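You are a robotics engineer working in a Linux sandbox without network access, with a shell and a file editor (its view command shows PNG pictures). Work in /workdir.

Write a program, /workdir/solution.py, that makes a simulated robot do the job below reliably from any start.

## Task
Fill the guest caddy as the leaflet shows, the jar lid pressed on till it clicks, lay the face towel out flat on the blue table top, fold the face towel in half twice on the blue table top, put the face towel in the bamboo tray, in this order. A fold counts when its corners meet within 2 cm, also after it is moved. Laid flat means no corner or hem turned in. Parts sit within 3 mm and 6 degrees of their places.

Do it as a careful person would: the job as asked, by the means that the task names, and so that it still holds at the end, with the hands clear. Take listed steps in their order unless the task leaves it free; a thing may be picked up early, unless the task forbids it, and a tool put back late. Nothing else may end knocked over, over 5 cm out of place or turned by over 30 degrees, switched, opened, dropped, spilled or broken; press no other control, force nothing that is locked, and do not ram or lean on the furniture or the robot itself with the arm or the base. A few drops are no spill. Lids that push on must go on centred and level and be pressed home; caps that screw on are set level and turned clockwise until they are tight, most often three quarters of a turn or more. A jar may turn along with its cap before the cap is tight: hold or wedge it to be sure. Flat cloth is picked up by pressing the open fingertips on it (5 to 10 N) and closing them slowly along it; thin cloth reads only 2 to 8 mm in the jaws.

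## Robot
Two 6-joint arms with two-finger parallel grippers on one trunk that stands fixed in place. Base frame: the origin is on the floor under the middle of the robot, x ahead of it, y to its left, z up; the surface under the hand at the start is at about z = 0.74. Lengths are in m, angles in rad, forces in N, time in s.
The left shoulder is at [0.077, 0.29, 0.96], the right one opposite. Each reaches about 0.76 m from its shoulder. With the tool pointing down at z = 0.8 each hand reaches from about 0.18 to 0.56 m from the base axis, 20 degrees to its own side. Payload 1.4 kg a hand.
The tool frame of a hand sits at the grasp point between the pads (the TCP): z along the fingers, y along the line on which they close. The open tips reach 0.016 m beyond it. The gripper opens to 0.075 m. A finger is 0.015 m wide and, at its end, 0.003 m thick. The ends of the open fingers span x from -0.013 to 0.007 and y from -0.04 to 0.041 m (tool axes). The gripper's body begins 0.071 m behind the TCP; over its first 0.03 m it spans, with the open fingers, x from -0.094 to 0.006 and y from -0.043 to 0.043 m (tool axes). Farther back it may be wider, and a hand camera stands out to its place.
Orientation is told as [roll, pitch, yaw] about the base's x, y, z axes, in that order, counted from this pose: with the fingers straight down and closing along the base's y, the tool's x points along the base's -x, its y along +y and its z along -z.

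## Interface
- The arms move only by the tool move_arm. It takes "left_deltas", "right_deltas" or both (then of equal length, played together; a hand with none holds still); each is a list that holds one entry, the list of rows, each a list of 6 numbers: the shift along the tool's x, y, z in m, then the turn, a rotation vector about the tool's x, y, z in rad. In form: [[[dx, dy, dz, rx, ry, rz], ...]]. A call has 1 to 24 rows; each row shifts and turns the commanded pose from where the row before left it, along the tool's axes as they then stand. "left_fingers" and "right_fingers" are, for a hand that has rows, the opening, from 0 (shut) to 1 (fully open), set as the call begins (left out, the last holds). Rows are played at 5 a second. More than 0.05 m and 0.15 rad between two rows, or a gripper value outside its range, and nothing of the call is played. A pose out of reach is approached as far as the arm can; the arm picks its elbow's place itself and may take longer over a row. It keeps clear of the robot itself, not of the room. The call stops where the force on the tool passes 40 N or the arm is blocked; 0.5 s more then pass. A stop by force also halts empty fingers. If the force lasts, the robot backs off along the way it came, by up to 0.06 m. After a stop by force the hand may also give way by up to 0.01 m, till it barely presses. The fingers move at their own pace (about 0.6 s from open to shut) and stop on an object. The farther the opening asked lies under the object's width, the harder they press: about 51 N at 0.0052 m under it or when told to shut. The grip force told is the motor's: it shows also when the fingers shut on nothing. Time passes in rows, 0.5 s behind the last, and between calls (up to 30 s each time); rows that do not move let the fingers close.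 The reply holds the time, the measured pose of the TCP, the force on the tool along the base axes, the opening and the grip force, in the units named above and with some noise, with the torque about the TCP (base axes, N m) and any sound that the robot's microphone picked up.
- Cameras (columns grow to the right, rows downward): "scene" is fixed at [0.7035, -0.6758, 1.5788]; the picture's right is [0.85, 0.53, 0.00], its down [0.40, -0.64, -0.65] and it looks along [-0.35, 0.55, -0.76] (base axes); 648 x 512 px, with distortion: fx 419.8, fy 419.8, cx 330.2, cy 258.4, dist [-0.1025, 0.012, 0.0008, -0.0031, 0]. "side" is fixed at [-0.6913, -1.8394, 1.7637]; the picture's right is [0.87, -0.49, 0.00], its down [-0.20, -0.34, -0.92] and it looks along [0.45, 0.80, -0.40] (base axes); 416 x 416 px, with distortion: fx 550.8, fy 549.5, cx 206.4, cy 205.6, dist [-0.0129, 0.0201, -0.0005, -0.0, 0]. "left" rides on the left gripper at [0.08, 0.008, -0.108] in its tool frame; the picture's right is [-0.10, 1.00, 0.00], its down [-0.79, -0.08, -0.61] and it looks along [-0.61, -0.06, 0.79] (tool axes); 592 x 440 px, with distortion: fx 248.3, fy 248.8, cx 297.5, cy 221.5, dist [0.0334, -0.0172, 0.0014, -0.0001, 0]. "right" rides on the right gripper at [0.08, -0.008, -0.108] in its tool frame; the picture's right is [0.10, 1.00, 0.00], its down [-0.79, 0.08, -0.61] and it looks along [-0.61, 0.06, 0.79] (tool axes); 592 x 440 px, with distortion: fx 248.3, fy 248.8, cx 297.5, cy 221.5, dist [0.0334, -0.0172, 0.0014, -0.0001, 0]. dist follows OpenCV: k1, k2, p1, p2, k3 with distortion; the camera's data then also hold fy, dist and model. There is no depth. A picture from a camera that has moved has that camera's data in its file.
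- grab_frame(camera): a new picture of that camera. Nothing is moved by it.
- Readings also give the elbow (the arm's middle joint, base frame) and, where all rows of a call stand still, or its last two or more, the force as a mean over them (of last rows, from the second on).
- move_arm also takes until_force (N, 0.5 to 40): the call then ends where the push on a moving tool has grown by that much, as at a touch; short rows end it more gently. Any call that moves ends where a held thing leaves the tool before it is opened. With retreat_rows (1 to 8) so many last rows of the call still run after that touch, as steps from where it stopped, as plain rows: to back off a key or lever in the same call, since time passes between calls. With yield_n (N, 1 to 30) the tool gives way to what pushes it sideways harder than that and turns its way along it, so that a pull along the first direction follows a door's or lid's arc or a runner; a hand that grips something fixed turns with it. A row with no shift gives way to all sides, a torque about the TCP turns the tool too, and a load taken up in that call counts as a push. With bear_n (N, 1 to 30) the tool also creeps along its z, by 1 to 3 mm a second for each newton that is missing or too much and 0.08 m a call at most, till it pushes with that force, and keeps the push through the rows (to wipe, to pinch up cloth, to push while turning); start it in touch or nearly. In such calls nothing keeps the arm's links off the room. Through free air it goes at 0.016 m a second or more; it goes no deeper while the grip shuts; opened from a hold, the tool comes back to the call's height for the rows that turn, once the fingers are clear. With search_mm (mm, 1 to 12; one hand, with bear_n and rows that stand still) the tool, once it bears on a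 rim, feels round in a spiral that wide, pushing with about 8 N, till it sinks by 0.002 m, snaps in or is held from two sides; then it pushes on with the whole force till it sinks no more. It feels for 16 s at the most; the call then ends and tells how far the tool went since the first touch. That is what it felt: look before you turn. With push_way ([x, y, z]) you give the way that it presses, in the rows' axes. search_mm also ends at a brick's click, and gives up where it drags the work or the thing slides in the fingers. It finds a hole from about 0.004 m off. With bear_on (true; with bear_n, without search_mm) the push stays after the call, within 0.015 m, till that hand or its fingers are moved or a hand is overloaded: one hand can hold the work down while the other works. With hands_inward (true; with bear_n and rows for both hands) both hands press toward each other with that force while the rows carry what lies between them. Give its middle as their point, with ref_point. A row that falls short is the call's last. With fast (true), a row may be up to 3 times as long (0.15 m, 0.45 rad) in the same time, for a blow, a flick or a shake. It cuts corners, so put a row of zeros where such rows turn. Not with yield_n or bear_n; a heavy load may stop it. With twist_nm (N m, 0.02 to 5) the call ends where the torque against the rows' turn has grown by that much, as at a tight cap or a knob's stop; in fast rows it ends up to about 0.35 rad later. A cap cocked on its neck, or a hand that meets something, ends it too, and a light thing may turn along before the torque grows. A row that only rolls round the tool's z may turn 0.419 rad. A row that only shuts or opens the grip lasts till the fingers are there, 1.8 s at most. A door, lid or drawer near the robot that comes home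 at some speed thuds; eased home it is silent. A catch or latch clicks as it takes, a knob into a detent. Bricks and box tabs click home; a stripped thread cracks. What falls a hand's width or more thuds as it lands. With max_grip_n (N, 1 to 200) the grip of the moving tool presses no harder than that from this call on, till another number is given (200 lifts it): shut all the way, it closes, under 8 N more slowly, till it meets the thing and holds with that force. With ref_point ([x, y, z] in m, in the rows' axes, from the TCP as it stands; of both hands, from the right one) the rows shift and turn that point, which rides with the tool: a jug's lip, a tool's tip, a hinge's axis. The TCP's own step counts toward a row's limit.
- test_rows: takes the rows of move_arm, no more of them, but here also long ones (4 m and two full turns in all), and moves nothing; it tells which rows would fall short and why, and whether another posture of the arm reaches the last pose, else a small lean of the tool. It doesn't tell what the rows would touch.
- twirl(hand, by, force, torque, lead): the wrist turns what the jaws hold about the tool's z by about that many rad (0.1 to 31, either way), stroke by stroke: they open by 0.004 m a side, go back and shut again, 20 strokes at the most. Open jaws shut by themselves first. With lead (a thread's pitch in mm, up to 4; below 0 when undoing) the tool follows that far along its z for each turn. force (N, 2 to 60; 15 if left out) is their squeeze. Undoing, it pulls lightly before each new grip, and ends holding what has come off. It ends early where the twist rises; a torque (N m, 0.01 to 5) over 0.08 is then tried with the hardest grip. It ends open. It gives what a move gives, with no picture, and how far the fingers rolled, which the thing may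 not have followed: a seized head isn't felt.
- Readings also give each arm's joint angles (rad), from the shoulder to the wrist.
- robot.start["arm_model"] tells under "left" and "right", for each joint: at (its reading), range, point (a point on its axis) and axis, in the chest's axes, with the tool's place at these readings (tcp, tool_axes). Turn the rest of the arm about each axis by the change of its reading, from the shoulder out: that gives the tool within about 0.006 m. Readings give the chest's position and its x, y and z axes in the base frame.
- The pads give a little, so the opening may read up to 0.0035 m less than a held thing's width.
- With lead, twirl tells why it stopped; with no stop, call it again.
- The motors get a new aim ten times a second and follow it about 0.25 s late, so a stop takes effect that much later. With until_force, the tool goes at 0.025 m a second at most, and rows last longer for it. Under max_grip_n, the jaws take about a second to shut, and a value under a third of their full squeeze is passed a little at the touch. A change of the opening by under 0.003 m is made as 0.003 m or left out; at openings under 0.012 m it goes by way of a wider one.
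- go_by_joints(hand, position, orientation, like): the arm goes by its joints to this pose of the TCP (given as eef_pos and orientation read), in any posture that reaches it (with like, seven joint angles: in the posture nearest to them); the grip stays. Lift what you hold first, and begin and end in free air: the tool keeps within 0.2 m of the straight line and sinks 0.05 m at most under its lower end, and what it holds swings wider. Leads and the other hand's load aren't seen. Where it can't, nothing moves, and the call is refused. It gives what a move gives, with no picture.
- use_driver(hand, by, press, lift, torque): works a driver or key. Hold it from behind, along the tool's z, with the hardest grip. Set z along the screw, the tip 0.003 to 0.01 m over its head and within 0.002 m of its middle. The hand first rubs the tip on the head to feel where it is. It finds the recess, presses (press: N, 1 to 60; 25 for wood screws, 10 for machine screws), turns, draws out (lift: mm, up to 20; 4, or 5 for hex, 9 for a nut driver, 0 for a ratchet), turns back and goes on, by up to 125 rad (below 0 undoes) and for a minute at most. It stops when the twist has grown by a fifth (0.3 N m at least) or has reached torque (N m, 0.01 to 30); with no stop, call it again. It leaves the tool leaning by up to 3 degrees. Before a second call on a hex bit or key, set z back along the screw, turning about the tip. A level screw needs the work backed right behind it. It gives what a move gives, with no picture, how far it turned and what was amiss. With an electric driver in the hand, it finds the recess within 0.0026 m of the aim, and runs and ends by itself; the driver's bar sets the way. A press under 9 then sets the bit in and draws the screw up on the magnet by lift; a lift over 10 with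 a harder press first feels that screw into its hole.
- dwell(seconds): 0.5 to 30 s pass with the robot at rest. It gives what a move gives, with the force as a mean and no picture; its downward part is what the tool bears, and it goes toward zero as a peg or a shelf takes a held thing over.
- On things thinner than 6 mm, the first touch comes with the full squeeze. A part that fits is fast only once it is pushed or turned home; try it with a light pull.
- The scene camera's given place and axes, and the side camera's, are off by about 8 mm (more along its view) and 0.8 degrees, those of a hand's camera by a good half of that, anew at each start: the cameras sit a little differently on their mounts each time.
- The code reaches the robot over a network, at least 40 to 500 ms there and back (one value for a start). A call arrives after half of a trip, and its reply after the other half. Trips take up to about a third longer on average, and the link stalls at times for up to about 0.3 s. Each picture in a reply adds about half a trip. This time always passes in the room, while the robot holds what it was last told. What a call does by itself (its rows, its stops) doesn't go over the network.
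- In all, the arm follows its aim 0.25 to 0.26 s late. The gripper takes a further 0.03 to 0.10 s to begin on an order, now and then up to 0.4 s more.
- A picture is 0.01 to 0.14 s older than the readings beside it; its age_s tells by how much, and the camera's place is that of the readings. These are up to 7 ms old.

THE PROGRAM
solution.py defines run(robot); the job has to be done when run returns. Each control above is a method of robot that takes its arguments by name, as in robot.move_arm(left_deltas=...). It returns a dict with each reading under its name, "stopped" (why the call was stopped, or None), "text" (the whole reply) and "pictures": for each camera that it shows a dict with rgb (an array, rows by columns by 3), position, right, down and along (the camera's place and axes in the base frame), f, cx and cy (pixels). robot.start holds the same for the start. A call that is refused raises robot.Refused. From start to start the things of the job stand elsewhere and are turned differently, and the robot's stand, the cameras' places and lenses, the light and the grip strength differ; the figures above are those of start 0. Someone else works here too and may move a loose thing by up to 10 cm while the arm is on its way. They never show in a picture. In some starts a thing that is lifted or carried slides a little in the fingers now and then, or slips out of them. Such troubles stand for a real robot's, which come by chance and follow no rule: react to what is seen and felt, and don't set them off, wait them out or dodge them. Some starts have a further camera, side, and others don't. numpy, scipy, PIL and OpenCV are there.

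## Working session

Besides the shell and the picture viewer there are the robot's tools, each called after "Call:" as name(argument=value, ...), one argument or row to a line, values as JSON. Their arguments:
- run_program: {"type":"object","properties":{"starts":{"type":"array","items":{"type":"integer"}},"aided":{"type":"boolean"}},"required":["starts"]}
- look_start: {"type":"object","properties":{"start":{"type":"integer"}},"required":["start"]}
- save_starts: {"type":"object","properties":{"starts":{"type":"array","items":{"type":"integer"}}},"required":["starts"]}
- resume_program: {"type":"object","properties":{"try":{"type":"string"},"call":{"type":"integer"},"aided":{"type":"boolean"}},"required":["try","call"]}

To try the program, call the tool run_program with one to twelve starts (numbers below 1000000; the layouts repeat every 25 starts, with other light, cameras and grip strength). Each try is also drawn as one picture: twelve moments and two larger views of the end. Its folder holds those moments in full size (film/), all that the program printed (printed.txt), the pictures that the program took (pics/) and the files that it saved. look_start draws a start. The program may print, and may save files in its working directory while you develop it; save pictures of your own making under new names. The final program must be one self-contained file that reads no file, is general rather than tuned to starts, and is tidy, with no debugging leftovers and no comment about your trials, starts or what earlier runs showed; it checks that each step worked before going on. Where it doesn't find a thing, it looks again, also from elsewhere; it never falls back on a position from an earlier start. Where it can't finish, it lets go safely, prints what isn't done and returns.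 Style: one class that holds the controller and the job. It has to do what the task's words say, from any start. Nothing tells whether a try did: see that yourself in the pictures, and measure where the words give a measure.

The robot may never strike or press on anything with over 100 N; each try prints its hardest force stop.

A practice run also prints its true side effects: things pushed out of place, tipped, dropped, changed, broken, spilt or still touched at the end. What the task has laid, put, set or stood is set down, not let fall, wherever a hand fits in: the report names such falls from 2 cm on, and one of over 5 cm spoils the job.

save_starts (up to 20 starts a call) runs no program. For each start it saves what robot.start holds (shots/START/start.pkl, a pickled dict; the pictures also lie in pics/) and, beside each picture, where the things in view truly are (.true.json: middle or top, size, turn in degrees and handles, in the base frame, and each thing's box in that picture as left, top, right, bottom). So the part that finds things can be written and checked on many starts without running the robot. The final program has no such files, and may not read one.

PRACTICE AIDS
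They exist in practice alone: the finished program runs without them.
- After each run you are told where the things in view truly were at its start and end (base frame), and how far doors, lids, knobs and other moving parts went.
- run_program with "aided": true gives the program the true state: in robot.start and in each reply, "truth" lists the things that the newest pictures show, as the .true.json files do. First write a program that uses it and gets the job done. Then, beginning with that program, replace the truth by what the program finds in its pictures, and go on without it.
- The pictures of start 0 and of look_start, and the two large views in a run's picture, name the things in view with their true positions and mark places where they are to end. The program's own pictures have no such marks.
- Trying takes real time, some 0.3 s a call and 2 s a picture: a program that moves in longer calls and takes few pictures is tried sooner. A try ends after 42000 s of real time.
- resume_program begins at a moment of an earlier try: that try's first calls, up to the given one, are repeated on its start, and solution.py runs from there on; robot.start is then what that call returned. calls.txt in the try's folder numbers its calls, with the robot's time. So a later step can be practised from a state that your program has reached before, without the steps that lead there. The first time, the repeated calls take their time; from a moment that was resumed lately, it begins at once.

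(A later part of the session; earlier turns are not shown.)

```bash
cd /workdir/dev; python - <<'E'
from ed import edit
edit('src/00_head.py',
('''OTHER = {"left": "right", "right": "left"}
''','''OTHER = {"left": "right", "right": "left"}
SLIPPED = "left the tool"   # what the robot says when it stops because the fingers lost a thing
'''))
E
./rh.sh do7.txt; python -m py_compile ../solution.py && echo ok
```

```text
18:07:56
ok
```

Call:
resume_program(
  try="056_start301",
  call=69,
  aided=true,
)

```text
start 301: the program ran to its end; ended at 247 s after 85 calls; force stops 0; side effects: none; picture: runs/073_start301/film.png
truly, at the start (base frame, m): tooth mug middle [0.414, 0.314, 0.782], turned -97.0 degrees; balm jar middle [0.301, 0.327, 0.767], turned -106.0 degrees; soap dish middle [0.385, 0.088, 0.753], turned -152.0 degrees; lotion bottle middle [0.445, 0.168, 0.784], turned -90.0 degrees; guest soap middle [0.39, 0.394, 0.751], turned -112.0 degrees; jar lid middle [0.341, 0.194, 0.747], turned -49.0 degrees; face towel middle [0.511, -0.2, 0.762], its own corners [[0.58, -0.107, 0.743], [0.553, -0.245, 0.743], [0.546, -0.296, 0.744], [0.394, -0.121, 0.749]], 31% lying open; blue table top top [0.63, -0.12, 0.74], turned -90.0 degrees; bamboo tray top [0.455, -0.47, 0.745], turned -90.0 degrees; guest caddy middle [0.53, 0.19, 0.751], turned -90.0 degrees; bamboo tray middle [0.455, -0.47, 0.751], turned -90.0 degrees
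truly, at the end (base frame, m): tooth mug middle [0.414, 0.314, 0.782], turned -97.0 degrees; balm jar middle [0.301, 0.327, 0.767], turned -106.0 degrees; soap dish middle [0.385, 0.088, 0.753], turned -152.0 degrees; lotion bottle middle [0.445, 0.168, 0.784], turned -90.0 degrees; guest soap middle [0.39, 0.394, 0.751], turned -112.0 degrees; jar lid middle [0.341, 0.194, 0.747], turned -49.0 degrees; face towel middle [0.457, -0.479, 0.757], its own corners [[0.522, -0.404, 0.761], [0.525, -0.409, 0.765], [0.527, -0.423, 0.766], [0.514, -0.414, 0.748]], 27% lying open; blue table top top [0.63, -0.12, 0.74], turned -90.0 degrees; bamboo tray top [0.455, -0.47, 0.745], turned -90.0 degrees; bamboo tray middle [0.455, -0.47, 0.751], turned -90.0 degrees; glazed planter middle [0.885, -0.59, 0.825], turned -90.0 degrees; guest caddy middle [0.53, 0.19, 0.751], turned -90.0 degrees
```

```bash
cd /workdir; dev/last.sh | grep -v "\.c[0-9]\|look" | tail -40; cp runs/073_start301/shots.png dev/view/a.png
```

```text
18:14:53
runs/073_start301
[72 0] start    TR-BR [-3,-2] TL-BL [-11,1] BR [0,0] BL [10,295] z [3,9,8,3] tip [66,39,203] j 75.1
[72 0] STEP f2 
[80 152] f2.s1 [[451,-51,760],[448,-321,750],[445,-320,744],[443,-49,756]] open 0.48 near [8,3,3,8] wide 272 [74.5,4.8] [[416,-64,745]]
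[80 152] bite [50,-38] [-0.063  0.15 ]
[81 152] scoop    w 271 f [-2,-5,9,17] o [3,2,271,272] z [4,10,20,16] tip [44,257,5] j 4.8 F [4.0,5.0,6.0]
[89 165] f2.end [[438,-312,770],[448,-322,749],[445,-320,743],[440,-300,770]] open 0.27 near [11,4,4,12] wide 23 [74.5,23.8] []
[90 165] f2       w 23 f [-2,-5,6,4] o [3,1,11,23] z [3,9,30,30] tip [41,-21,80] j 23.8 F [0.0,0.0,-2.0]
[94 168] see_towel neat [2,3] seen 1.00 area 0.0221 [[313,-166],[296,-313],[443,-319],[463,-169]] sides [149,147,151,150] missing [3,3,0,5] misfit 4 r
[96 171] GAP [-1,21]
[103 180] STOP stopped in row 3 (right hand): the held thing left the tool; the commanded pose is now the measured one
[105 182] tray.s1 [[426,-299,787],[439,-305,761],[439,-295,746],[435,-290,791]] open 0.23 near [13,10,6,6] wide 16 [74.5,12.9] [[387,-267,751]]
[105 182] bite [61,51] [-0.121  0.   ]
[106 182] scoop    w 16 f [6,5,18,10] o [28,18,23,32] z [6,21,47,51] tip [59,52,11] j 12.9 F [0.0,-4.0,10.0]
[115 197] turned   w 31 f [-4,-6,3,1] o [144,161,174,167] z [21,21,10,3] tip [54,161,80] j 54.4 F [0.0,0.0,-2.0]
[119 200] see_towel neat [2] seen 1.00 area 0.0227 [[313,-145],[305,-293],[457,-308],[460,-152]] sides [148,152,157,147] missing [3,4,4,10] misfit 8 r
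[122 203] GAP [-6,-31]
[123 203] STEP tray 
[135 222] tray.s1 [[443,-189,769],[449,-182,787],[448,-191,785],[428,-179,743]] open 0.22 near [5,9,5,18] wide 23 [74.5,10.5] [[397,-206,754]]
[135 222] bite [61,-60] [-0.036  0.   ]
[136 222] scoop    w 23 f [3,3,8,24] o [132,141,133,143] z [45,47,29,3] tip [53,113,14] j 10.5 F [3.0,5.0,8.0]
[145 238] tray.end [[522,-404,761],[525,-409,765],[527,-423,766],[514,-414,748]] open 0.27 near [6,6,14,12] wide 20 [74.5,55.1] []
[147 238] tray     w 20 f [-74,-72,-69,-61] o [48,62,67,57] z [26,25,21,8] tip [-18,68,91] j 55.1 F [-2.0,-0.0,-2.0]
[150 242] see_towel neat [2,3] seen 1.00 area 0.0236 [[378,-402],[379,-556],[539,-557],[529,-403]] sides [153,160,154,150] missing [6,7,5,5] misfit 5 
[153 246] GAP [-4,-23]
```

View /workdir/dev/view/a.png

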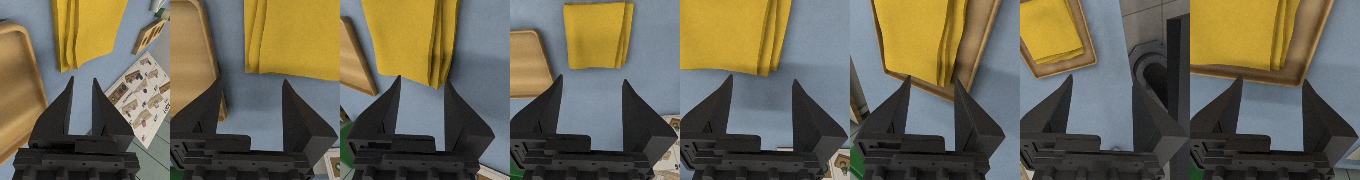

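```bash
cd /workdir/dev; cat e1.py | head -50; ls ../runs | sed 's/_start.*//' | sort | uniq -c | awk '$1>=6{printf "%s:%s ",$2,$1}'; grep -h "f2.end" ../runs/05[3-7]*/log.txt | wc -l
```

```text
# f2: gap BL-TL along the course
import re,glob,ast,sys,numpy as np
N=np.linalg.norm
for d in sorted(sum((glob.glob('/workdir/runs/%s_start*'%r) for r in sys.argv[1:]),[])):
    s=d.split('/')[-1].replace('_start','_')[2:]; c=None; row=None
    for l in open(d+'/log.txt'):
        m=re.match(r'\[(\d+) \d+\] (\S+) (\[\[.*?\]\]) open (\S+) .*wide (\d+) \[(.*?)\] (.*)',l)
        if 'STEP f1' in l:
            k=np.argsort(np.arctan2(*(c-c.mean(0))[:,1::-1].T)); o=np.roll(k,-np.argmin(c[k,:2]@[1,-1]))[[1,2,3,0]]
        if 'STEP f2' in l:
            C=c[o]; u=C[2]+C[3]-C[0]-C[1]; u=u[:2]/N(u[:2]); A=np.array([[u[1],-u[0]],u]); row=[('0',C,'')]
        if m: c=np.array(ast.literal_eval(m[3]),float)
        if m and row and m[2].startswith('f2'):
            row.append((m[2][3:],c[o],m[6].split(',')[1].strip()))
            if m[2]=='f2.end':
                if len(row)>3:
                    print('%-7s'%s,' '.join('%s:%s,%3d%s'%(t,'%3d,%3d'%tuple((C[3,:2]-C[2,:2])@A.T),C[3,2]-C[2,2],' j'+j if t=='s1' else '') for t,C,j in row), ' BLmove',((row[1][1][3,:2]-row[0][1][3,:2])@A.T).round(), 'TL',((row[1][1][2,:2]-row[0][1][2,:2])@A.T).round())
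                row=None
009:6 012:6 013:6 046:12 047:12 048:12 049:12 050:12 051:12 052:12 053:12 054:12 055:12 056:12 057:12 90
```

```bash
cd /workdir/dev; cat > g2.py <<'E'
# f2: offsets of the four corners at the end, inward positive, relative to BR
import re,glob,ast,sys,numpy as np
N=np.linalg.norm; R=[]
for d in sorted(sum((glob.glob('/workdir/runs/%s_start*'%r) for r in sys.argv[1:]),[])):
    s=d.split('/')[-1].replace('_start','_')[1:]; c=None; C=None; o=None
    for l in open(d+'/log.txt'):
        m=re.match(r'\[(\d+) \d+\] (\S+) (\[\[.*?\]\]) open (\S+) .*wide (\d+) \[(.*?)\] (.*)',l)
        if 'STEP f1' in l:
            k=np.argsort(np.arctan2(*(c-c.mean(0))[:,1::-1].T)); o=np.roll(k,-np.argmin(c[k,:2]@[1,-1]))[[1,2,3,0]]
        if 'STEP f2' in l and o is not None:
            C=c[o]; u=C[2]+C[3]-C[0]-C[1]; u=u[:2]/N(u[:2]); A=np.array([[u[1],-u[0]],u]); j=None
        if m: c=np.array(ast.literal_eval(m[3]),float)
        if m and m[2]=='f2.s1': j=float(m[6].split(',')[1])
        if m and m[2]=='f2.end' and C is not None and int(m[5])<60:
            E=c[o]; L=(E[:,:2]-E[0,:2])@A.T; H=(C[:,:2]-C[0,:2])@A.T
            R.append((L[2,1],s,L,H,E[:,2]-740,j,int(m[5])))
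for t,s,L,H,z,j,w in sorted(R,key=lambda r:r[0]):
    pre=H[1,1]+(H[3,1]-H[2,1])
    print('%-7s t %3d G %3d TR %3d | pre TR %3d BL-TL %3d | struct %3d | f %-14s z %-14s j %s w %d'%(s,t,L[3,1]-L[2,1],L[1,1],H[1,1],H[3,1]-H[2,1],L[3,1]-L[2,1]-L[1,1]+H[1,1]+(H[3,1]-H[2,1]),L[1:,0].round().astype(int).tolist(),z.astype(int).tolist(),j,w))
E
python g2.py 053 054 055 056 057
```

```text
55_170  t -27 G  21 TR   1 | pre TR  -1 BL-TL   3 | struct  22 | f [7, 11, -7]    z [3, 7, 15, 34] j 4.1 w 29
55_251  t -26 G  28 TR   3 | pre TR   3 BL-TL  -1 | struct  27 | f [7, 13, 2]     z [3, 7, 16, 21] j 5.0 w 31
55_153  t -25 G  20 TR   3 | pre TR  -1 BL-TL  -5 | struct   9 | f [5, 1, -4]     z [3, 7, 3, 23]  j 4.4 w 29
55_281  t -23 G  30 TR   5 | pre TR   5 BL-TL  -4 | struct  25 | f [5, 8, 2]      z [3, 5, 3, 23]  j 3.5 w 31
57_431  t -20 G  -2 TR -24 | pre TR -24 BL-TL  22 | struct  20 | f [6, 20, -25]   z [3, 7, 18, 33] j 5.3 w 45
56_326  t -20 G  26 TR  -2 | pre TR  -3 BL-TL   1 | struct  26 | f [5, 1, -4]     z [3, 9, 12, 31] j 4.6 w 26
56_306  t -19 G  17 TR   2 | pre TR   2 BL-TL   2 | struct  19 | f [6, 15, 10]    z [3, 8, 14, 27] j 12.5 w 24
56_186  t -18 G  10 TR -13 | pre TR -15 BL-TL  12 | struct  20 | f [-5, -4, -11]  z [3, 8, 18, 22] j 4.2 w 19
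56_301  t -18 G  24 TR  -1 | pre TR  -1 BL-TL   0 | struct  23 | f [3, -9, -7]    z [3, 9, 25, 25] j 4.8 w 24
56_306  t -18 G  26 TR   0 | pre TR  -2 BL-TL   2 | struct  28 | f [0, -1, 4]     z [3, 9, 12, 20] j 4.6 w 27
55_169  t -17 G  28 TR   9 | pre TR   6 BL-TL  -9 | struct  16 | f [7, 2, 14]     z [3, 12, 7, 17] j 6.8 w 31
57_365  t -14 G  21 TR   2 | pre TR   0 BL-TL   2 | struct  21 | f [12, 21, 23]   z [3, 4, 4, 21]  j 5.9 w 25
56_331  t -14 G  17 TR -10 | pre TR -11 BL-TL   9 | struct  25 | f [11, 8, -4]    z [3, 9, 14, 26] j 5.0 w 21
53_142  t -12 G  18 TR -12 | pre TR -15 BL-TL   9 | struct  25 | f [4, 17, -13]   z [3, 14, 22, 49] j 3.9 w 36
55_240  t -12 G  25 TR   9 | pre TR   8 BL-TL  -4 | struct  19 | f [10, 11, 8]    z [3, 3, 3, 19]  j 4.1 w 26
56_189  t -11 G  26 TR   5 | pre TR   5 BL-TL  -4 | struct  22 | f [8, -2, -2]    z [3, 4, 26, 24] j 4.9 w 27
56_326  t -11 G  24 TR   5 | pre TR   4 BL-TL  -4 | struct  18 | f [11, 8, 12]    z [3, 3, 13, 21] j 4.6 w 25
56_189  t -10 G  19 TR  -5 | pre TR  -5 BL-TL  13 | struct  32 | f [1, -5, 6]     z [3, 8, 10, 19] j 4.6 w 23
57_381  t -10 G  22 TR  -2 | pre TR  -2 BL-TL   3 | struct  25 | f [6, 13, -3]    z [3, 8, 14, 28] j 4.9 w 28
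56_315  t -10 G  22 TR   4 | pre TR   3 BL-TL   0 | struct  20 | f [6, 12, -1]    z [3, 5, 10, 22] j 3.8 w 25
56_290  t  -9 G  28 TR  -1 | pre TR  -1 BL-TL   3 | struct  32 | f [7, 6, 2]      z [3, 8, 19, 21] j 3.6 w 29
56_315  t  -9 G  26 TR  -2 | pre TR  -5 BL-TL  10 | struct  33 | f [4, 7, -2]     z [3, 8, 11, 22] j 4.6 w 28
56_189  t  -8 G  27 TR   5 | pre TR   5 BL-TL  -5 | struct  22 | f [7, 10, 1]     z [3, 4, 9, 26]  j 4.3 w 29
56_290  t  -8 G  19 TR  -3 | pre TR  -4 BL-TL   4 | struct  23 | f [7, 5, -4]     z [3, 8, 19, 27] j 5.1 w 22
55_251  t  -8 G  17 TR  -3 | pre TR  -2 BL-TL   2 | struct  20 | f [4, 13, 5]     z [3, 8, 11, 21] j 4.6 w 19
57_365  t  -8 G  30 TR  13 | pre TR   8 BL-TL  -4 | struct  20 | f [8, 0, 16]     z [3, 9, 9, 32]  j 4.4 w 34
56_182  t  -8 G  24 TR   7 | pre TR   5 BL-TL  -3 | struct  19 | f [5, -1, 3]     z [3, 10, 17, 26] j 4.0 w 24
57_351  t  -8 G  23 TR   0 | pre TR   0 BL-TL   7 | struct  30 | f [10, 8, -8]    z [3, 6, 18, 35] j 4.8 w 28
53_132  t  -6 G  20 TR  11 | pre TR  11 BL-TL  -4 | struct  16 | f [2, -23, 7]    z [3, 9, 15, 18] j 3.9 w 36
56_290  t  -6 G  27 TR   7 | pre TR   3 BL-TL  -3 | struct  19 | f [11, 8, 2]     z [3, 5, 13, 21] j 4.2 w 28
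53_145  t  -5 G  17 TR   6 | pre TR   1 BL-TL  -2 | struct  10 | f [14, 11, 12]   z [3, 4, 15, 25] j 4.2 w 17
56_306  t  -5 G  11 TR  -5 | pre TR  -6 BL-TL   8 | struct  18 | f [-2, 13, 3]    z [3, 8, 20, 23] j 4.8 w 15
57_426  t  -5 G  24 TR   3 | pre TR   3 BL-TL  -1 | struct  22 | f [12, 7, 1]     z [4, 5, 7, 24]  j 5.8 w 25
56_182  t  -4 G  15 TR   0 | pre TR   0 BL-TL  -2 | struct  13 | f [9, 7, 1]      z [3, 8, 14, 21] j 4.4 w 17
55_172  t  -4 G  19 TR   7 | pre TR   7 BL-TL  -8 | struct  11 | f [8, 8, 7]      z [3, 6, 12, 25] j 5.9 w 20
57_390  t  -4 G  20 TR   2 | pre TR   1 BL-TL   1 | struct  21 | f [3, 10, -3]    z [3, 8, 13, 26] j 4.2 w 25
56_178  t  -3 G  20 TR   1 | pre TR   3 BL-TL  -1 | struct  22 | f [11, 21, 14]   z [3, 10, 17, 28] j 4.8 w 22
56_182  t  -2 G  15 TR   0 | pre TR   0 BL-TL  -1 | struct  14 | f [7, 3, 1]      z [3, 8, 16, 23] j 4.0 w 16
56_290  t  -2 G  17 TR   2 | pre TR   0 BL-TL   0 | struct  16 | f [10, 7, -5]    z [3, 4, 16, 22] j 4.2 w 21
56_184  t   0 G  18 TR   2 | pre TR   1 BL-TL  -4 | struct  13 | f [8, 8, 6]      z [3, 8, 13, 24] j 3.8 w 19
55_170  t   0 G  17 TR   7 | pre TR   7 BL-TL  -2 | struct  15 | f [9, 16, 11]    z [5, 4, 12, 25] j 4.4 w 21
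55_276  t   0 G  19 TR   4 | pre TR   4 BL-TL  -2 | struct  17 | f [5, 0, -5]     z [6, 11, 16, 34] j 4.2 w 21
57_401  t   0 G  17 TR   0 | pre TR   0 BL-TL   0 | struct  18 | f [8, 6, -8]     z [3, 11, 28, 29] j 4.3 w 24
53_140  t   0 G  20 TR   1 | pre TR   0 BL-TL   3 | struct  22 | f [4, 9, 12]     z [3, 8, 14, 20] j 3.6 w 25
53_142  t   1 G  57 TR   1 | pre TR   1 BL-TL  -3 | struct  53 | f [5, 7, 6]      z [3, 8, 13, 20] j 3.6 w 59
53_143  t   2 G  17 TR   4 | pre TR   3 BL-TL  -1 | struct  15 | f [9, 6, 6]      z [3, 8, 14, 23] j 5.2 w 21
55_276  t   3 G  19 TR   8 | pre TR   8 BL-TL  -4 | struct  14 | f [9, 9, 11]     z [3, 4, 13, 24] j 4.0 w 25
57_426  t   3 G  26 TR   5 | pre TR   4 BL-TL  -3 | struct  21 | f [10, 7, 5]     z [3, 3, 14, 24] j 4.8 w 30
57_406  t  10 G  21 TR   3 | pre TR   4 BL-TL  -3 | struct  18 | f [10, 12, 8]    z [5, 8, 14, 20] j 5.3 w 33
57_406  t  10 G  22 TR   5 | pre TR   7 BL-TL  -6 | struct  17 | f [9, 17, 13]    z [3, 3, 15, 24] j 4.0 w 36
57_221  t  12 G  23 TR   2 | pre TR   3 BL-TL   0 | struct  24 | f [9, 18, 13]    z [3, 7, 15, 32] j 3.5 w 38
53_126  t  15 G -16 TR  -8 | pre TR  -8 BL-TL   9 | struct  -7 | f [-12, -11, -17] z [3, 9, 17, 17] j 3.6 w 24
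57_356  t  18 G  -1 TR -30 | pre TR -31 BL-TL  26 | struct  23 | f [6, 1, -26]    z [3, 3, 23, 19] j 3.2 w 57
```

```bash
cd /workdir/dev; cat t_f1s.py | head -40; diff <(sed -n '/def side_spot/,/def fold_again/p' src_057/70_towel.py) <(sed -n '/def side_spot/,/def fold_again/p' ../src/70_towel.py); grep -E "STEP|f1\." ../runs/056_start301/log.txt | cut -c1-200 | head -20
```

```text
# first folds: slant asked, skew got, and the result
import re,glob,ast,sys,numpy as np
N=np.linalg.norm; R=[]
for d in sorted(sum((glob.glob('/workdir/runs/%s_start*'%r) for r in sys.argv[1:]),[])):
    s=d.split('start')[-1]; sl=None; c=None; tips=None
    for l in open(d+'/log.txt'):
        m=re.match(r'\[(\d+) \d+\] (\S+) (\[\[.*?\]\]) open (\S+) .*wide (\d+) \[(.*?)\] (.*)',l)
        if 'VARIANT slant' in l: sl=l.split('slant')[1].strip()
        if 'STEP f1' in l:
            k=np.argsort(np.arctan2(*(c-c.mean(0))[:,1::-1].T)); o=np.roll(k,-np.argmin(c[k,:2]@[1,-1])); c0=c[o,:2]; s0=sl; tips=None; z0=c[o,2]-743
        if m: c=np.array(ast.literal_eval(m[3]),float)
        if m and m[2]=='f1.p1': tips=np.array(ast.literal_eval(m[7]))[:,:2]; j=m[6]
        if m and m[2]=='f1.end':
            u0=c0[0]-c0[1]+c0[3]-c0[2]; u0/=N(u0); skew=((c0[2]+c0[3]-c0[0]-c0[1])/2)@u0
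            BL,BR,TR,TL=c[o,:2]; u=BL+TL-BR-TR; u/=N(u); a=np.array([u[1],-u[0]])
            if tips is None: print(s,m[1],s0,'miss skew %d'%skew); continue
            a0=np.array([u0[1],-u0[0]]); off=[(tips[0]-(c0[0]+c0[3])/2)@a0,(tips[1]-(c0[1]+c0[2])/2)@a0]
            r=[skew,(TL-BL)@a,(TR-BR)@a,(TL-BL)@u,(TR-BR)@u]; R.append(r)
            print(s,m[1],'%-13s'%s0,'yaw %5.2f skew %3d | aL %3d aR %3d sL %3d sR %3d'%(np.arctan2(a0[1],a0[0]),*r),'| off %3d %3d'%tuple(off),'jaws',j,'z',z0.astype(int))
7c7
<             spot = self.spot(hand, ends, at(middle + inset * inward, CLOTH),
---
>             spot = self.spot(hand, ends, at(middle + inset * inward + 0.002 * away, CLOTH),
[51 99] STEP f1 
[61 116] f1.p1 [[556, 18, 743], [558, -280, 743], [303, -278, 743], [303, 15, 751]] open 0.89 near [253, 255, 255, 253] wide 390 [3.7, 3.7] [[425, -14, 756], [434, -255, 758]]
[67 132] f1.end [[463, -28, 748], [446, -325, 749], [443, -323, 743], [452, -28, 743]] open 0.52 near [11, 4, 4, 11] wide 297 [29.6, 29.9] []
[71 141] STEP f2 
[90 167] STEP tray 
[102 185] STEP down 
[108 191] STEP tray 
[118 207] STEP down 
[124 214] STEP tray 
[134 230] STEP down 
[140 236] STEP tray 
[150 256] STEP down 
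[156 263] STEP tug (0.36, 0.075)
[164 280] STEP down 
[204 365] STEP tug (0.36, 0.021)
[215 392] STEP down 
[227 417] STEP tug (0.36, 0.021)
[230 424] STEP down 
[241 448] STEP tug (0.36, 0.021)
[254 476] STEP down 
```

```bash
cd /workdir/dev; grep -A14 "STEP f1" ../runs/057_start401/log.txt | cut -c1-220 | head -24; cat spy.py | head -60
```

```text
[218 503] STEP f1 
[220 510] near left [274, -4] [-11, -6]
[220 510] near left [585, 24] [-1, -2]
[221 510] near right [307, -291] [-3, -2]
[221 510] near right [608, -269] [-3, -6]
[224 517] settle tries 2 err [-1.1, 0.4, -3.3] from [-1.6, 2.0, -0.4] 
[225 519] settle tries 1 err [0.0, 0.5, -0.2] from [-0.1, 1.9, -0.3] 
[227 524] grip [(0.0029, 59.7), (0.0036, 59.7)]
[229 526] f1.p1 [[332, -291, 745], [587, -268, 745], [559, 28, 743], [304, 4, 744]] open 0.89 near [256, 256, 256, 256] wide 393 [2.9, 3.6] [[433, -17, 762], [455, -254, 754]]
[233 541] grip [(0.0306, 0.2), (0.0295, 0.2)]
[235 544] f1.end [[449, -317, 743], [457, -317, 751], [465, -21, 744], [444, -20, 743]] open 0.52 near [8, 8, 21, 21] wide 297 [30.6, 29.5] []
[239 554] look [[449, -317, 743], [457, -317, 751], [465, -21, 744], [444, -20, 743]] open 0.52 near [8, 8, 21, 21] wide 297 [74.9, 74.5] []
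[239 554] see_towel neat [1] seen 1.00 area 0.0432 [[324, -13], [313, -311], [461, -315], [468, -20]] sides [297, 148, 294, 144] missing [2, 1, 5, 7] misfit 9 rag [6, 7, 11] hems [0.1, 0.2]
[239 554] STEP f2 
[241 559] near right [467, -21] [-1, 0]

TRUE_NAME = dict(dish='soap dish', soap='guest soap', jar='balm jar', lid='jar lid', bottle='lotion bottle', mug='tooth mug', caddy='guest caddy', tray='bamboo tray')
def mm(v): return np.round(np.asarray(v) * 1000, 1).tolist()
def true_of(J, name):
    t = next((t for t in J.robot.truth or [] if t['name'] == TRUE_NAME[name] and 'centre' in t), None)
    return t and (np.array([*t['centre'][:2], t['foot_top_z'][0]]), np.radians(t['yaw'] + 90), t['tilt'])
def versus(J, name):
    t, th = true_of(J, name), J.things.get(name)
    if not t or not th: return f'{name} none'
    per = SHAPES[name].period
    return f"{name} {mm(th.p - t[0])}" + (' %.1fdeg' % np.degrees(wrap(heading(th.axes[:, 0]) - t[1], min(per, np.pi))) if per else '')
def in_seat(J, name):
    t, c = true_of(J, name), true_of(J, 'caddy')
    if not t or not c: return 'no truth'
    return f"T {mm((t[0] - c[0]) @ yawed(c[1]) - [0, SEATS[name][0], SEATS[name][1]])} yaw {np.degrees(wrap(t[1] - c[1], np.pi)):.0f} tilt {t[2]}"
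def spy(name, say):
    if not hasattr(GuestCaddyJob, name): return
    f = getattr(GuestCaddyJob, name)
    def g(self, *a, **k):
        try: r = f(self, *a, **k)
        except Trouble as e:
            if not getattr(e, 'told', 0): log('TROUBLE in', name, e); e.told = 1
            raise
        try: s = say(self, r, *a, **k)
        except Exception as e: s = 'spy error %r' % e
        if s is not None: log(name, s)
        return r
    setattr(GuestCaddyJob, name, g)
def short(r): return r and {k: np.round(v, 3).tolist() for k, v in vars(r).items() if isinstance(v, (float, int, np.floating))}
FIT = [None]
_fc = fit_closely
def fit_closely(*a, **k):
    FIT[:] = _fc(*a, **k), FIT[0]; return FIT[0]
SETTLE = [0, 0]
_settle = GuestCaddyJob.settle
def settle(J, h, pose, *a, **k):
    SETTLE[:] = _T[1], mm(J.pose(h)[0] - pose[0]); return _settle(J, h, pose, *a, **k)
GuestCaddyJob.settle = settle
def fitted(): return f'share {FIT[0].share:.2f} n {FIT[0].count}'
spy('find', lambda J, r, names, *a, **k: [versus(J, n) for n in J.things] + [J.table_front])
spy('see_part', lambda J, r, views, n, *a: f'{n} ' + ('%.2f z%.3f' % (J.things[n].score, J.things[n].p[2]) + ' LYING' * int(lies(n, J.things[n])) if r else 'NOT FOUND'))
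spy('fit_part', lambda J, r, v, n, *a: f'{versus(J, n)} {fitted()} tilt {np.degrees(tilt_of(J.things[n].axes)):.0f} {v.landmarks}')
spy('plan_hold', lambda J, r, n, *a, **k: f'{n} {r and (HOLDS[n].grips + HOLDS[n].righting).index(r.grip)} {short(r)}' if inspect.stack()[2].function == 'approach' else None)
spy('see_held', lambda J, r, v, n: f'{n} ' + ' '.join(f"{'*' * int(norm(v.tcp + v.tool @ J.held[n].p - f.p) < 1e-6)}{f.share:.2f}/{f.count} {np.round(np.r_[f.twist[:3] @ v.tool, f.twist[3:] @ v.tool][[1, 3, 5]] * 1000).astype(int).tolist()}" for f in FIT[1::-1]) + f' {v.landmarks} E {mm((v.tcp + v.tool @ J.held[n].p - J.seat(n).p) @ J.seat(n).axes)} {in_seat(J, n)}')
spy('settle', lambda J, r, h, pose, *a, **k: f'tries {_T[1] - SETTLE[0]} err {mm(J.pose(h)[0] - pose[0])} from {SETTLE[1]} ' + ''.join(in_seat(J, n) for n in J.held) if len(J.seated) < 6 and 'dish' in J.things else None)
spy('grip', lambda J, r, o, *a, **k: [(J.reading[h + '_opening'], J.reading[h + '_finger_force']) for h in o] if len(J.seated) < 6 else None)
spy('go', lambda J, r, h, *p, **k: f"press {k['press']} err {mm(J.pose(h)[0] - p[-1][0])} F {J.force(h)} " + ''.join(in_seat(J, n) for n in J.held) if k.get('press') else None)
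spy('goes_home', lambda J, r, n, *a: f'{n} {r}')
spy('set_down', lambda J, r, n, *a: f'{versus(J, n)}')
spy('make_room', lambda J, r, n, *a: f'{n} {r}')
spy('move', lambda J, r, paths, *a, **k: ('carry ' + str([np.round(p * 1000).astype(int).tolist() for p, _ in paths['left']])) if J.held and inspect.stack()[2].function == 'travel' and len(paths['left']) > 1 else None)
for _n in ('travel', 'pick', 'approach', 'stand_up', 'insert', 'free_hand'): spy(_n, lambda J, r, *a, **k: None)
spy('check_seated', lambda J, r, n: f'DONE {n} {in_seat(J, n)} est {mm((J.things[n].p - J.seat(n).p) @ J.seat(n).axes)} {versus(J, "caddy")}')
_free = GuestCaddyJob.free_hand
def free_hand(J):
    if J.held or getattr(J, 'last_free', None) == len(J.seated):
        J.robot.grab_frame(camera='scene'); log('SCENE', [(t['name'].split()[-1], mm(t['centre']), t['tilt']) for t in J.robot.truth or [] if t['name'] in TRUE_NAME.values() and 'centre' in t])
    J.last_free = len(J.seated)
    return _free(J)
GuestCaddyJob.free_hand = free_hand
```

```bash
cd /workdir/dev; python t_f1s.py 055 056 057 | cut -c1-130
```

```text
153 246 None          yaw -0.19 skew   3 | aL  14 aR   4 sL   5 sR  -1 | off   4   0 jaws 3.5, 3.9 z [5 2 0 0]
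155 341 None          yaw  0.01 skew   6 | aL   6 aR   8 sL   6 sR   5 | off  -2   2 jaws 4.0, 4.6 z [9 1 0 0]
155 462 None          yaw -0.01 skew   1 | aL -12 aR   7 sL  11 sR   9 | off   1   2 jaws 3.3, 4.0 z [0 0 5 0]
169 325 None          yaw  0.03 skew  -6 | aL -13 aR   5 sL   9 sR   6 | off   3   1 jaws 4.0, 2.9 z [0 0 6 0]
169 465 None          yaw -0.04 skew   0 | aL   1 aR  11 sL   7 sR   4 | off   1   2 jaws 4.7, 4.0 z [5 2 2 0]
170 216 None          yaw  0.03 skew   5 | aL   8 aR   9 sL   2 sR   7 | off  -3   0 jaws 3.7, 4.1 z [9 0 0 0]
170 473 None          yaw -0.00 skew  -3 | aL   4 aR   6 sL  -3 sR  -1 | off   5  -1 jaws 3.3, 4.1 z [ 0  9  0 14]
172 302 None          yaw -0.08 skew   9 | aL   6 aR   8 sL   8 sR   7 | off   4   3 jaws 3.3, 3.5 z [5 0 0 0]
172 511 None          yaw  0.06 skew  -6 | aL  11 aR   0 sL  -2 sR  -4 | off  -1   1 jaws 3.7, 3.3 z [7 4 3 0]
240 105 None          yaw  0.06 skew   4 | aL   7 aR  10 sL   3 sR   7 | off   2   0 jaws 4.7, 4.7 z [0 7 0 0]
251 91 None          yaw  0.12 skew   0 | aL   5 aR   6 sL   1 sR   3 | off  -1   3 jaws 4.0, 3.0 z [0 0 0 0]
251 355 None          yaw  0.06 skew  -3 | aL   7 aR   4 sL  -2 sR  -2 | off   0  -1 jaws 3.6, 4.0 z [ 1 11  0  4]
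256 113 None          yaw  0.05 skew   1 | aL -15 aR  11 sL  17 sR  17 | off   1   3 jaws 2.2, 3.9 z [2 2 0 0]
256 417 None          yaw  0.03 skew  -4 | aL   7 aR   5 sL  -5 sR   0 | off   1   2 jaws 3.7, 3.9 z [3 7 0 9]
265 139 None miss skew 0
265 193 None          yaw  0.01 skew   0 | aL -15 aR  11 sL  14 sR  12 | off   2   0 jaws 3.1, 4.4 z [0 0 0 0]
276 177 None          yaw -0.04 skew   0 | aL   3 aR   7 sL   4 sR   8 | off   0   0 jaws 3.6, 4.0 z [5 0 0 0]
276 329 None          yaw -0.04 skew   3 | aL   4 aR   5 sL   2 sR   4 | off  -4   0 jaws 3.8, 3.6 z [10  0  3  0]
281 113 None miss skew 3
281 162 None          yaw  0.01 skew   2 | aL  16 aR   5 sL   4 sR   5 | off   1   2 jaws 2.5, 3.0 z [2 4 0 0]
281 424 None          yaw -0.10 skew   3 | aL -11 aR   7 sL  15 sR  14 | off   0   2 jaws 3.2, 2.7 z [2 0 0 0]
178 356 0.055 0.002   yaw -0.13 skew   1 | aL   6 aR   8 sL   1 sR   3 | off  -1   2 jaws 3.8, 3.8 z [ 0 13 14  0]
182 281 0.11 0.002    yaw  0.03 skew   1 | aL   7 aR   9 sL   2 sR   0 | off  -3   0 jaws 3.7, 4.6 z [11  0  0  6]
182 538 0.055 0.002   yaw -0.01 skew   0 | aL   6 aR   6 sL   1 sR   0 | off  -2   0 jaws 3.9, 4.6 z [10  2  0  0]
182 687 0.055 0.002 miss skew 5
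182 739 0.055 0.002   yaw  0.07 skew  -2 | aL   3 aR   3 sL   3 sR   5 | off  -1  -2 jaws 4.6, 2.9 z [3 0 8 0]
184 412 0.11 0.002    yaw -0.00 skew   1 | aL   3 aR   7 sL   4 sR   1 | off   0   5 jaws 4.6, 4.2 z [3 4 0 0]
184 625 0.055 0.002   yaw -0.22 skew   8 | aL  22 aR  10 sL  25 sR  12 | off  -5   2 jaws 3.8, 4.2 z [14  0  2  0]
186 263 0.055 0.002   yaw  0.00 skew  -6 | aL   8 aR  -5 sL -12 sR -15 | off  -4   0 jaws 4.2, 4.0 z [ 9 14  0  0]
189 192 0.11 0.002    yaw -0.03 skew  -2 | aL   6 aR   7 sL   4 sR   5 | off  -1   0 jaws 4.1, 3.8 z [ 4 10  0  0]
189 370 0.055 0.002   yaw  0.09 skew -11 | aL -15 aR   0 sL -13 sR  -5 | off   8   1 jaws 3.8, 3.8 z [ 7  1  0 16]
189 562 0.055 0.002   yaw  0.17 skew   0 | aL   7 aR   6 sL   5 sR   5 | off   4   2 jaws 3.8, 3.5 z [4 1 0 0]
290 139 0.11 0.002 miss skew 0
290 228 0.11 0.002    yaw  0.06 skew  -2 | aL  17 aR   9 sL   0 sR   0 | off   4   0 jaws 3.2, 4.6 z [0 8 0 0]
290 372 0.11 0.002    yaw -0.00 skew   0 | aL   4 aR   6 sL  -3 sR  -1 | off  -1   3 jaws 3.6, 3.8 z [0 0 0 0]
290 538 0.055 0.002   yaw -0.06 skew   0 | aL   1 aR  12 sL   3 sR   3 | off   2   0 jaws 4.0, 4.6 z [0 0 0 0]
290 704 0.055 0.002   yaw  0.21 skew  -6 | aL   7 aR   7 sL  -4 sR  -4 | off   4   1 jaws 4.0, 4.6 z [3 0 0 2]
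301 67 0.11 0.002    yaw  0.01 skew  -2 | aL  10 aR   3 sL   0 sR  -1 | off  -3   3 jaws 3.7, 3.7 z [8 0 0 0]
301 521 0.055 0.002   yaw  0.12 skew   0 | aL   9 aR -13 sL -19 sR -18 | off  -1   1 jaws 3.7, 3.1 z [0 1 0 0]
306 115 0.0 0.0105    yaw  0.02 skew   0 | aL   4 aR  -7 sL -10 sR -11 | off   0   6 jaws 2.6, 3.8 z [9 9 3 0]
306 244 0.055 0.002   yaw -0.00 skew  -1 | aL   9 aR   6 sL  -2 sR   2 | off  -1  -2 jaws 3.8, 3.8 z [2 2 4 0]
306 474 0.055 0.002   yaw -0.00 skew   0 | aL  10 aR   0 sL  -8 sR  -6 | off  -4  -2 jaws 3.6, 3.8 z [12  9  0  0]
306 624 0.0 0.0105 miss skew -3
306 681 0.0 0.0105    yaw -0.01 skew   0 | aL   6 aR   0 sL  -2 sR  -2 | off  -3  11 jaws 3.1, 3.4 z [0 2 0 0]
315 120 0.11 0.002    yaw -0.01 skew   3 | aL   8 aR   8 sL   0 sR   3 | off   0   0 jaws 3.8, 4.2 z [5 3 0 0]
315 248 0.11 0.002    yaw  0.11 skew  -8 | aL   4 aR   3 sL -10 sR  -5 | off   3   1 jaws 3.8, 3.8 z [ 0  0  0 11]
315 457 0.055 0.002   yaw  0.01 skew   1 | aL   4 aR   5 sL  -1 sR  -3 | off  -3  -4 jaws 4.2, 4.6 z [ 7 12  1  0]
326 108 0.11 0.002    yaw -0.10 skew   4 | aL   3 aR  11 sL   4 sR   4 | off  -4   1 jaws 3.8, 3.8 z [5 0 0 0]
326 479 0.055 0.002   yaw  0.01 skew  -4 | aL   2 aR   5 sL  -1 sR  -3 | off   0  -4 jaws 3.0, 3.8 z [ 0 10  0  3]
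331 152 0.055 0.002   yaw -0.01 skew  -3 | aL  21 aR   9 sL -14 sR -11 | off  -1   2 jaws 3.9, 3.7 z [5 1 2 2]
331 258 0.11 0.002    yaw  0.02 skew  -3 | aL  19 aR  10 sL  -9 sR -11 | off  -4   3 jaws 3.9, 3.9 z [10  0  1  1]
331 441 0.11 0.002    yaw -0.01 skew  -1 | aL  20 aR   4 sL -11 sR  -8 | off   0   0 jaws 3.9, 3.3 z [4 7 0 0]
221 182 None          yaw -0.04 skew   2 | aL   4 aR  10 sL   5 sR   6 | off  -2  -3 jaws 4.0, 3.5 z [0 5 0 0]
221 408 None          yaw -0.03 skew  -3 | aL  -6 aR   8 sL   0 sR   3 | off   2  -3 jaws 3.8, 3.8 z [0 7 0 0]
351 204 None          yaw -0.03 skew   5 | aL   3 aR  15 sL  10 sR  12 | off  -3   0 jaws 3.6, 4.0 z [0 8 0 0]
351 338 None          yaw -0.10 skew   4 | aL   9 aR   9 sL  -7 sR   0 | off  -4  -2 jaws 3.4, 3.7 z [10  2  0  0]
356 126 None          yaw  0.01 skew  -4 | aL  42 aR   5 sL -26 sR -31 | off  -7  -5 jaws 2.9, 3.8 z [ 3 11  0  0]
356 385 None          yaw  0.02 skew  -6 | aL  16 aR   7 sL -10 sR -12 | off   0   2 jaws 4.2, 2.9 z [4 6 0 3]
365 97 None          yaw  0.04 skew   0 | aL   5 aR  10 sL  -2 sR   0 | off   0   0 jaws 4.8, 4.0 z [0 5 0 0]
365 583 None          yaw -0.03 skew   1 | aL  -2 aR   6 sL   4 sR   8 | off  -5   0 jaws 4.4, 4.0 z [13  4  6  0]
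376 102 None          yaw -0.23 skew  16 | aL   4 aR  14 sL  13 sR  12 | off   0  -1 jaws 2.8, 4.0 z [8 0 0 0]
376 205 None          yaw -0.01 skew   1 | aL   7 aR  31 sL  12 sR   9 | off   0  -4 jaws 2.8, 3.2 z [1 3 0 0]
381 95 None          yaw  0.00 skew  -2 | aL   7 aR   5 sL  -3 sR  -2 | off  -3  -3 jaws 3.8, 3.4 z [ 0 13  4  0]
390 314 None          yaw  0.03 skew   1 | aL   7 aR   3 sL  -1 sR   1 | off  -5  -3 jaws 4.6, 4.6 z [9 1 0 0]
401 235 None          yaw  0.09 skew  -1 | aL  21 aR   7 sL   0 sR   0 | off  -1  -1 jaws 2.9, 3.6 z [0 2 2 0]
406 85 None          yaw -0.04 skew   8 | aL   6 aR   8 sL   6 sR   7 | off  -4  -4 jaws 4.0, 3.7 z [ 6 10  0  0]
406 546 None          yaw -0.24 skew   4 | aL   9 aR  10 sL   3 sR   4 | off  -2  -3 jaws 3.7, 3.7 z [0 0 5 3]
415 97 None          yaw  0.01 skew   2 | aL   3 aR  10 sL   4 sR   4 | off   1  -2 jaws 5.0, 3.9 z [5 3 0 0]
415 268 None          yaw -0.32 skew  16 | aL   6 aR   2 sL   0 sR   7 | off   1   1 jaws 4.8, 3.9 z [ 0  1 21  0]
415 446 None          yaw -0.16 skew  13 | aL   2 aR  23 sL   9 sR  11 | off  -2  -2 jaws 6.5, 4.1 z [15  2  0  0]
426 158 None          yaw -0.22 skew  14 | aL  17 aR   7 sL  11 sR   8 | off  -5   0 jaws 2.0, 3.7 z [0 1 0 0]
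426 264 None          yaw  0.05 skew   0 | aL   5 aR  10 sL   3 sR   4 | off  -2  -1 jaws 3.7, 3.7 z [8 6 0 0]
426 507 None          yaw -0.03 skew   2 | aL   4 aR  12 sL   1 sR   3 | off  -1   0 jaws 3.7, 3.7 z [3 0 1 2]
431 120 None          yaw  0.01 skew   0 | aL  41 aR   6 sL -22 sR -24 | off  -4  -5 jaws 3.2, 3.2 z [9 8 7 0]
431 311 None          yaw  0.15 skew  -4 | aL  42 aR  -7 sL -28 sR -29 | off  -8  -4 jaws 3.0, 3.4 z [12  0  0  0]
```

```bash
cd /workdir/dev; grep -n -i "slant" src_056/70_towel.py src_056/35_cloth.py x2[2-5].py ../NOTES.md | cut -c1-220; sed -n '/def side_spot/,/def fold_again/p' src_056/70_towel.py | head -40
```

```text
src_056/70_towel.py:42:            turn = np.array([[1.0, -SLANT, 0.0], [0.0, 1.0, 0.0], UP]) @ yawed(yaw).T
src_056/70_towel.py:230:            # Cloth that hangs from one corner is drawn on the slant, which squares one of its hems.
src_056/35_cloth.py:15:SLANT = 0.06
src_056/35_cloth.py:18:# square to a hem, since on the slant the weave gives; best across the hem that is lifted.
x25.py:1:# whole jobs and towel cycles with randomised slants and scoops
x25.py:10:def new_slant():
x25.py:11:    global SLANT
x25.py:12:    SLANT, OFF_MIDDLE['right'] = pick((0.055, 0.002), (0.11, 0.002), (0.055, 0.002), (0.11, 0.002), (0.0, 0.0105)); log('VARIANT slant', SLANT, OFF_MIDDLE['right'])
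x25.py:15:    r = _f1(J, *a); new_slant(); return r
x25.py:28:    n = start_number(robot); LIMIT[0] = 100; RNG[0] = np.random.default_rng(n); new_slant()
    def side_spot(self, hand, near, far, inward):
        """Where a hand draws up a ridge across the middle of the side between two corners."""
        middle, away = (near.xy + far.xy) / 2, unit(far.xy - near.xy)
        ends = [Record(xy=middle + sign * 0.151 * away, inward=end.inward)
                for sign, end in ((-1, near), (1, far))]
        for inset, twist in SIDE_HOLDS:
            spot = self.spot(hand, ends, at(middle + OFF_MIDDLE[hand] * away + inset * inward, CLOTH),
                             heading(inward) + twist, pitches=(0.3, 0.45, 0.6, 0.7))
            if spot:
                return spot
        raise Trouble("no way to take the towel's side")

    def fold_once(self, flat, square):
        """Both hands lift the towel by the middles of its sides and lay it down doubled, its
        crease towards the robot.  Gives the corners where it is to be expected."""
        corners, across = corners_of(flat), leftwards(flat)
        spots = {"left": self.side_spot("left", corners[0], corners[3], -across),
                 "right": self.side_spot("right", corners[1], corners[2], across)}
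        self.pinch(spots, square_corner, 1, 0.04)
        if any(self.reading[hand + "_opening"] > 0.0065 for hand in HANDS):
            raise Trouble("the towel is pleated between the fingers")
        span = norm(self.tip("left") - self.tip("right"))
        crease, ahead = self.crease_place(square)
        left = turned_left(ahead)

        def along(*stations):
            return {hand: [at(crease + SIDE[hand] * span / 2 * left + far * ahead, TABLE + height)
                           for far, height in stations] for hand in HANDS}

        def leaning(roll):
            return {hand: np.array([heading(ahead) - SIDE[hand] * np.pi / 2, spot.attitude[1],
                                    SIDE[hand] * roll]) for hand, spot in spots.items()}

        lines = swung([self.tip(hand) for hand in HANDS],
                      [line[0] for line in along((0.235, 0.0)).values()], (0.0, 0.0, 0.3, 0.65, 1.0))
        self.carry({hand: [*map(at, line, TABLE + np.array([0.06, 0.15, 0.165, 0.165, 0.165]))]
                    for hand, line in zip(HANDS, lines)}, leaning(0.2), 0.015, rest=6)
        self.carry(along((0.225, 0.15), (0.155, 0.118), (0.118, 0.1)), leaning(0.55), 0.012)
        self.carry(along((0.058, 0.045), (0.03, 0.024), (0.005, 0.016)), leaning(0.7), 0.012)
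        self.let_slip({hand: -0.025 * ahead + SIDE[hand] * 0.012 * left for hand in HANDS})
```

```bash
cd /workdir/dev; sed -n 44,54p ../runs/056_start301/calls.txt; python - <<'E'
from lib import *
print(sorted(states('056_start301'))[:30])
E
grep -E "^\[(4[0-9]|5[01]) " ../runs/056_start301/log.txt | cut -c1-200; sed -n 12,32p x28r.py | cut -c1-200; tail -22 spy.py | cut -c1-200
```

```text
44 83.4 s grab_frame
45 86.3 s move_arm
46 90.6 s move_arm
47 90.8 s grab_frame
48 94.9 s move_arm
49 99.1 s move_arm
50 99.2 s grab_frame
51 99.6 s grab_frame
52 105.2 s move_arm
53 105.4 s grab_frame
54 105.8 s grab_frame
[2, 3, 5, 6, 8, 9, 11, 12, 15, 18, 21, 22, 24, 25, 44, 47, 50, 53, 54, 70, 73, 82, 89, 92, 94, 107, 110, 112, 123, 126]
[41 77] lay.end [[574, 20, 743], [579, -279, 743], [283, -270, 743], [282, 10, 751]] open 0.99 near [292, 296, 280, 280] wide 414 [30.6, 29.9] []
[51 99] look [[574, 20, 743], [579, -279, 743], [283, -270, 743], [282, 10, 751]] open 0.99 near [292, 296, 280, 280] wide 414 [74.8, 75.1] []
[51 99] see_towel neat [0] seen 1.00 area 0.0837 [[282, 10], [288, -276], [579, -276], [573, 14]] sides [286, 292, 290, 291] missing [1, 4, 5, 3] misfit 4 rag [12, 7, 7] hems [0.0, 0.0, 0.0]
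[51 99] STEP f1 
def brush(J, q, f, o0, o1, z, roll=0.0, opening=0.0, z1=None):
    yaw = heading(AX[1]) - np.pi / 2
    spot = J.spot('right', [], place(q, f, o0, z), yaw, [roll], opening, but=['tray']); axes = tool_axes(*spot.attitude)
    P = lambda o, z: tip_at(place(q, f, o, z), axes)
    J.go('right', P(o0, .05), P(o0, z + .012), step=0.025, opening=opening); J.settle('right', P(o0, z + .012), .0015, 2)
    J.go('right', P(o0, z), step=0.006, rest=1); stack(J, 'down')
    J.go('right', P(o1, z if z1 is None else z1), step=0.006, rest=1); stack(J, 'stroke')
    J.go('right', P(o1, .05), step=0.012); stack(J, 'free')
def mis(J, q, i, level):
    r = J.mismatch(q, i, level); log('MISMATCH', im(r)); stack(J, 'seen')
_go = GuestCaddyJob.go
def go(J, hand, *poses, **k):
    if inspect.stack()[1].function == 'stroke' and SPLIT[0]:
        for a, b in SPLIT[0]: _go(J, hand, *poses[a:b], **k); stack(J, 'p%s' % b)
    else: return _go(J, hand, *poses, **k)
GuestCaddyJob.go = go; SPLIT = [None]
_scoop = GuestCaddyJob.scoop
def scoop(J, *a):
    try: r = _scoop(J, *a); log('bite', im(r[1] @ AX.T), r[0]); return r
    finally: stack(J, 'scoop')
GuestCaddyJob.scoop = scoop
spy('grip', lambda J, r, o, *a, **k: [(J.reading[h + '_opening'], J.reading[h + '_finger_force']) for h in o] if len(J.seated) < 6 else None)
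spy('go', lambda J, r, h, *p, **k: f"press {k['press']} err {mm(J.pose(h)[0] - p[-1][0])} F {J.force(h)} " + ''.join(in_seat(J, n) for n in J.held) if k.get('press') else None)
spy('goes_home', lambda J, r, n, *a: f'{n} {r}')
spy('set_down', lambda J, r, n, *a: f'{versus(J, n)}')
spy('make_room', lambda J, r, n, *a: f'{n} {r}')
spy('move', lambda J, r, paths, *a, **k: ('carry ' + str([np.round(p * 1000).astype(int).tolist() for p, _ in paths['left']])) if J.held and inspect.stack()[2].function == 'travel' and len(paths['left
for _n in ('travel', 'pick', 'approach', 'stand_up', 'insert', 'free_hand'): spy(_n, lambda J, r, *a, **k: None)
spy('check_seated', lambda J, r, n: f'DONE {n} {in_seat(J, n)} est {mm((J.things[n].p - J.seat(n).p) @ J.seat(n).axes)} {versus(J, "caddy")}')
_free = GuestCaddyJob.free_hand
def free_hand(J):
    if J.held or getattr(J, 'last_free', None) == len(J.seated):
        J.robot.grab_frame(camera='scene'); log('SCENE', [(t['name'].split()[-1], mm(t['centre']), t['tilt']) for t in J.robot.truth or [] if t['name'] in TRUE_NAME.values() and 'centre' in t])
    J.last_free = len(J.seated)
    return _free(J)
GuestCaddyJob.free_hand = free_hand
STATES = {}
_look = GuestCaddyJob.look
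def look(self, hand):
    STATES[_T[1] + 1] = pickle.dumps({k: v for k, v in vars(self).items() if k not in ('robot', 'arms') and k != 'reading'} | {'reading': {k: v for k, v in self.reading.items() if k not in ('pictures'
    pickle.dump(STATES, open('states.pkl', 'wb'))
    return _look(self, hand)
GuestCaddyJob.look = look
```

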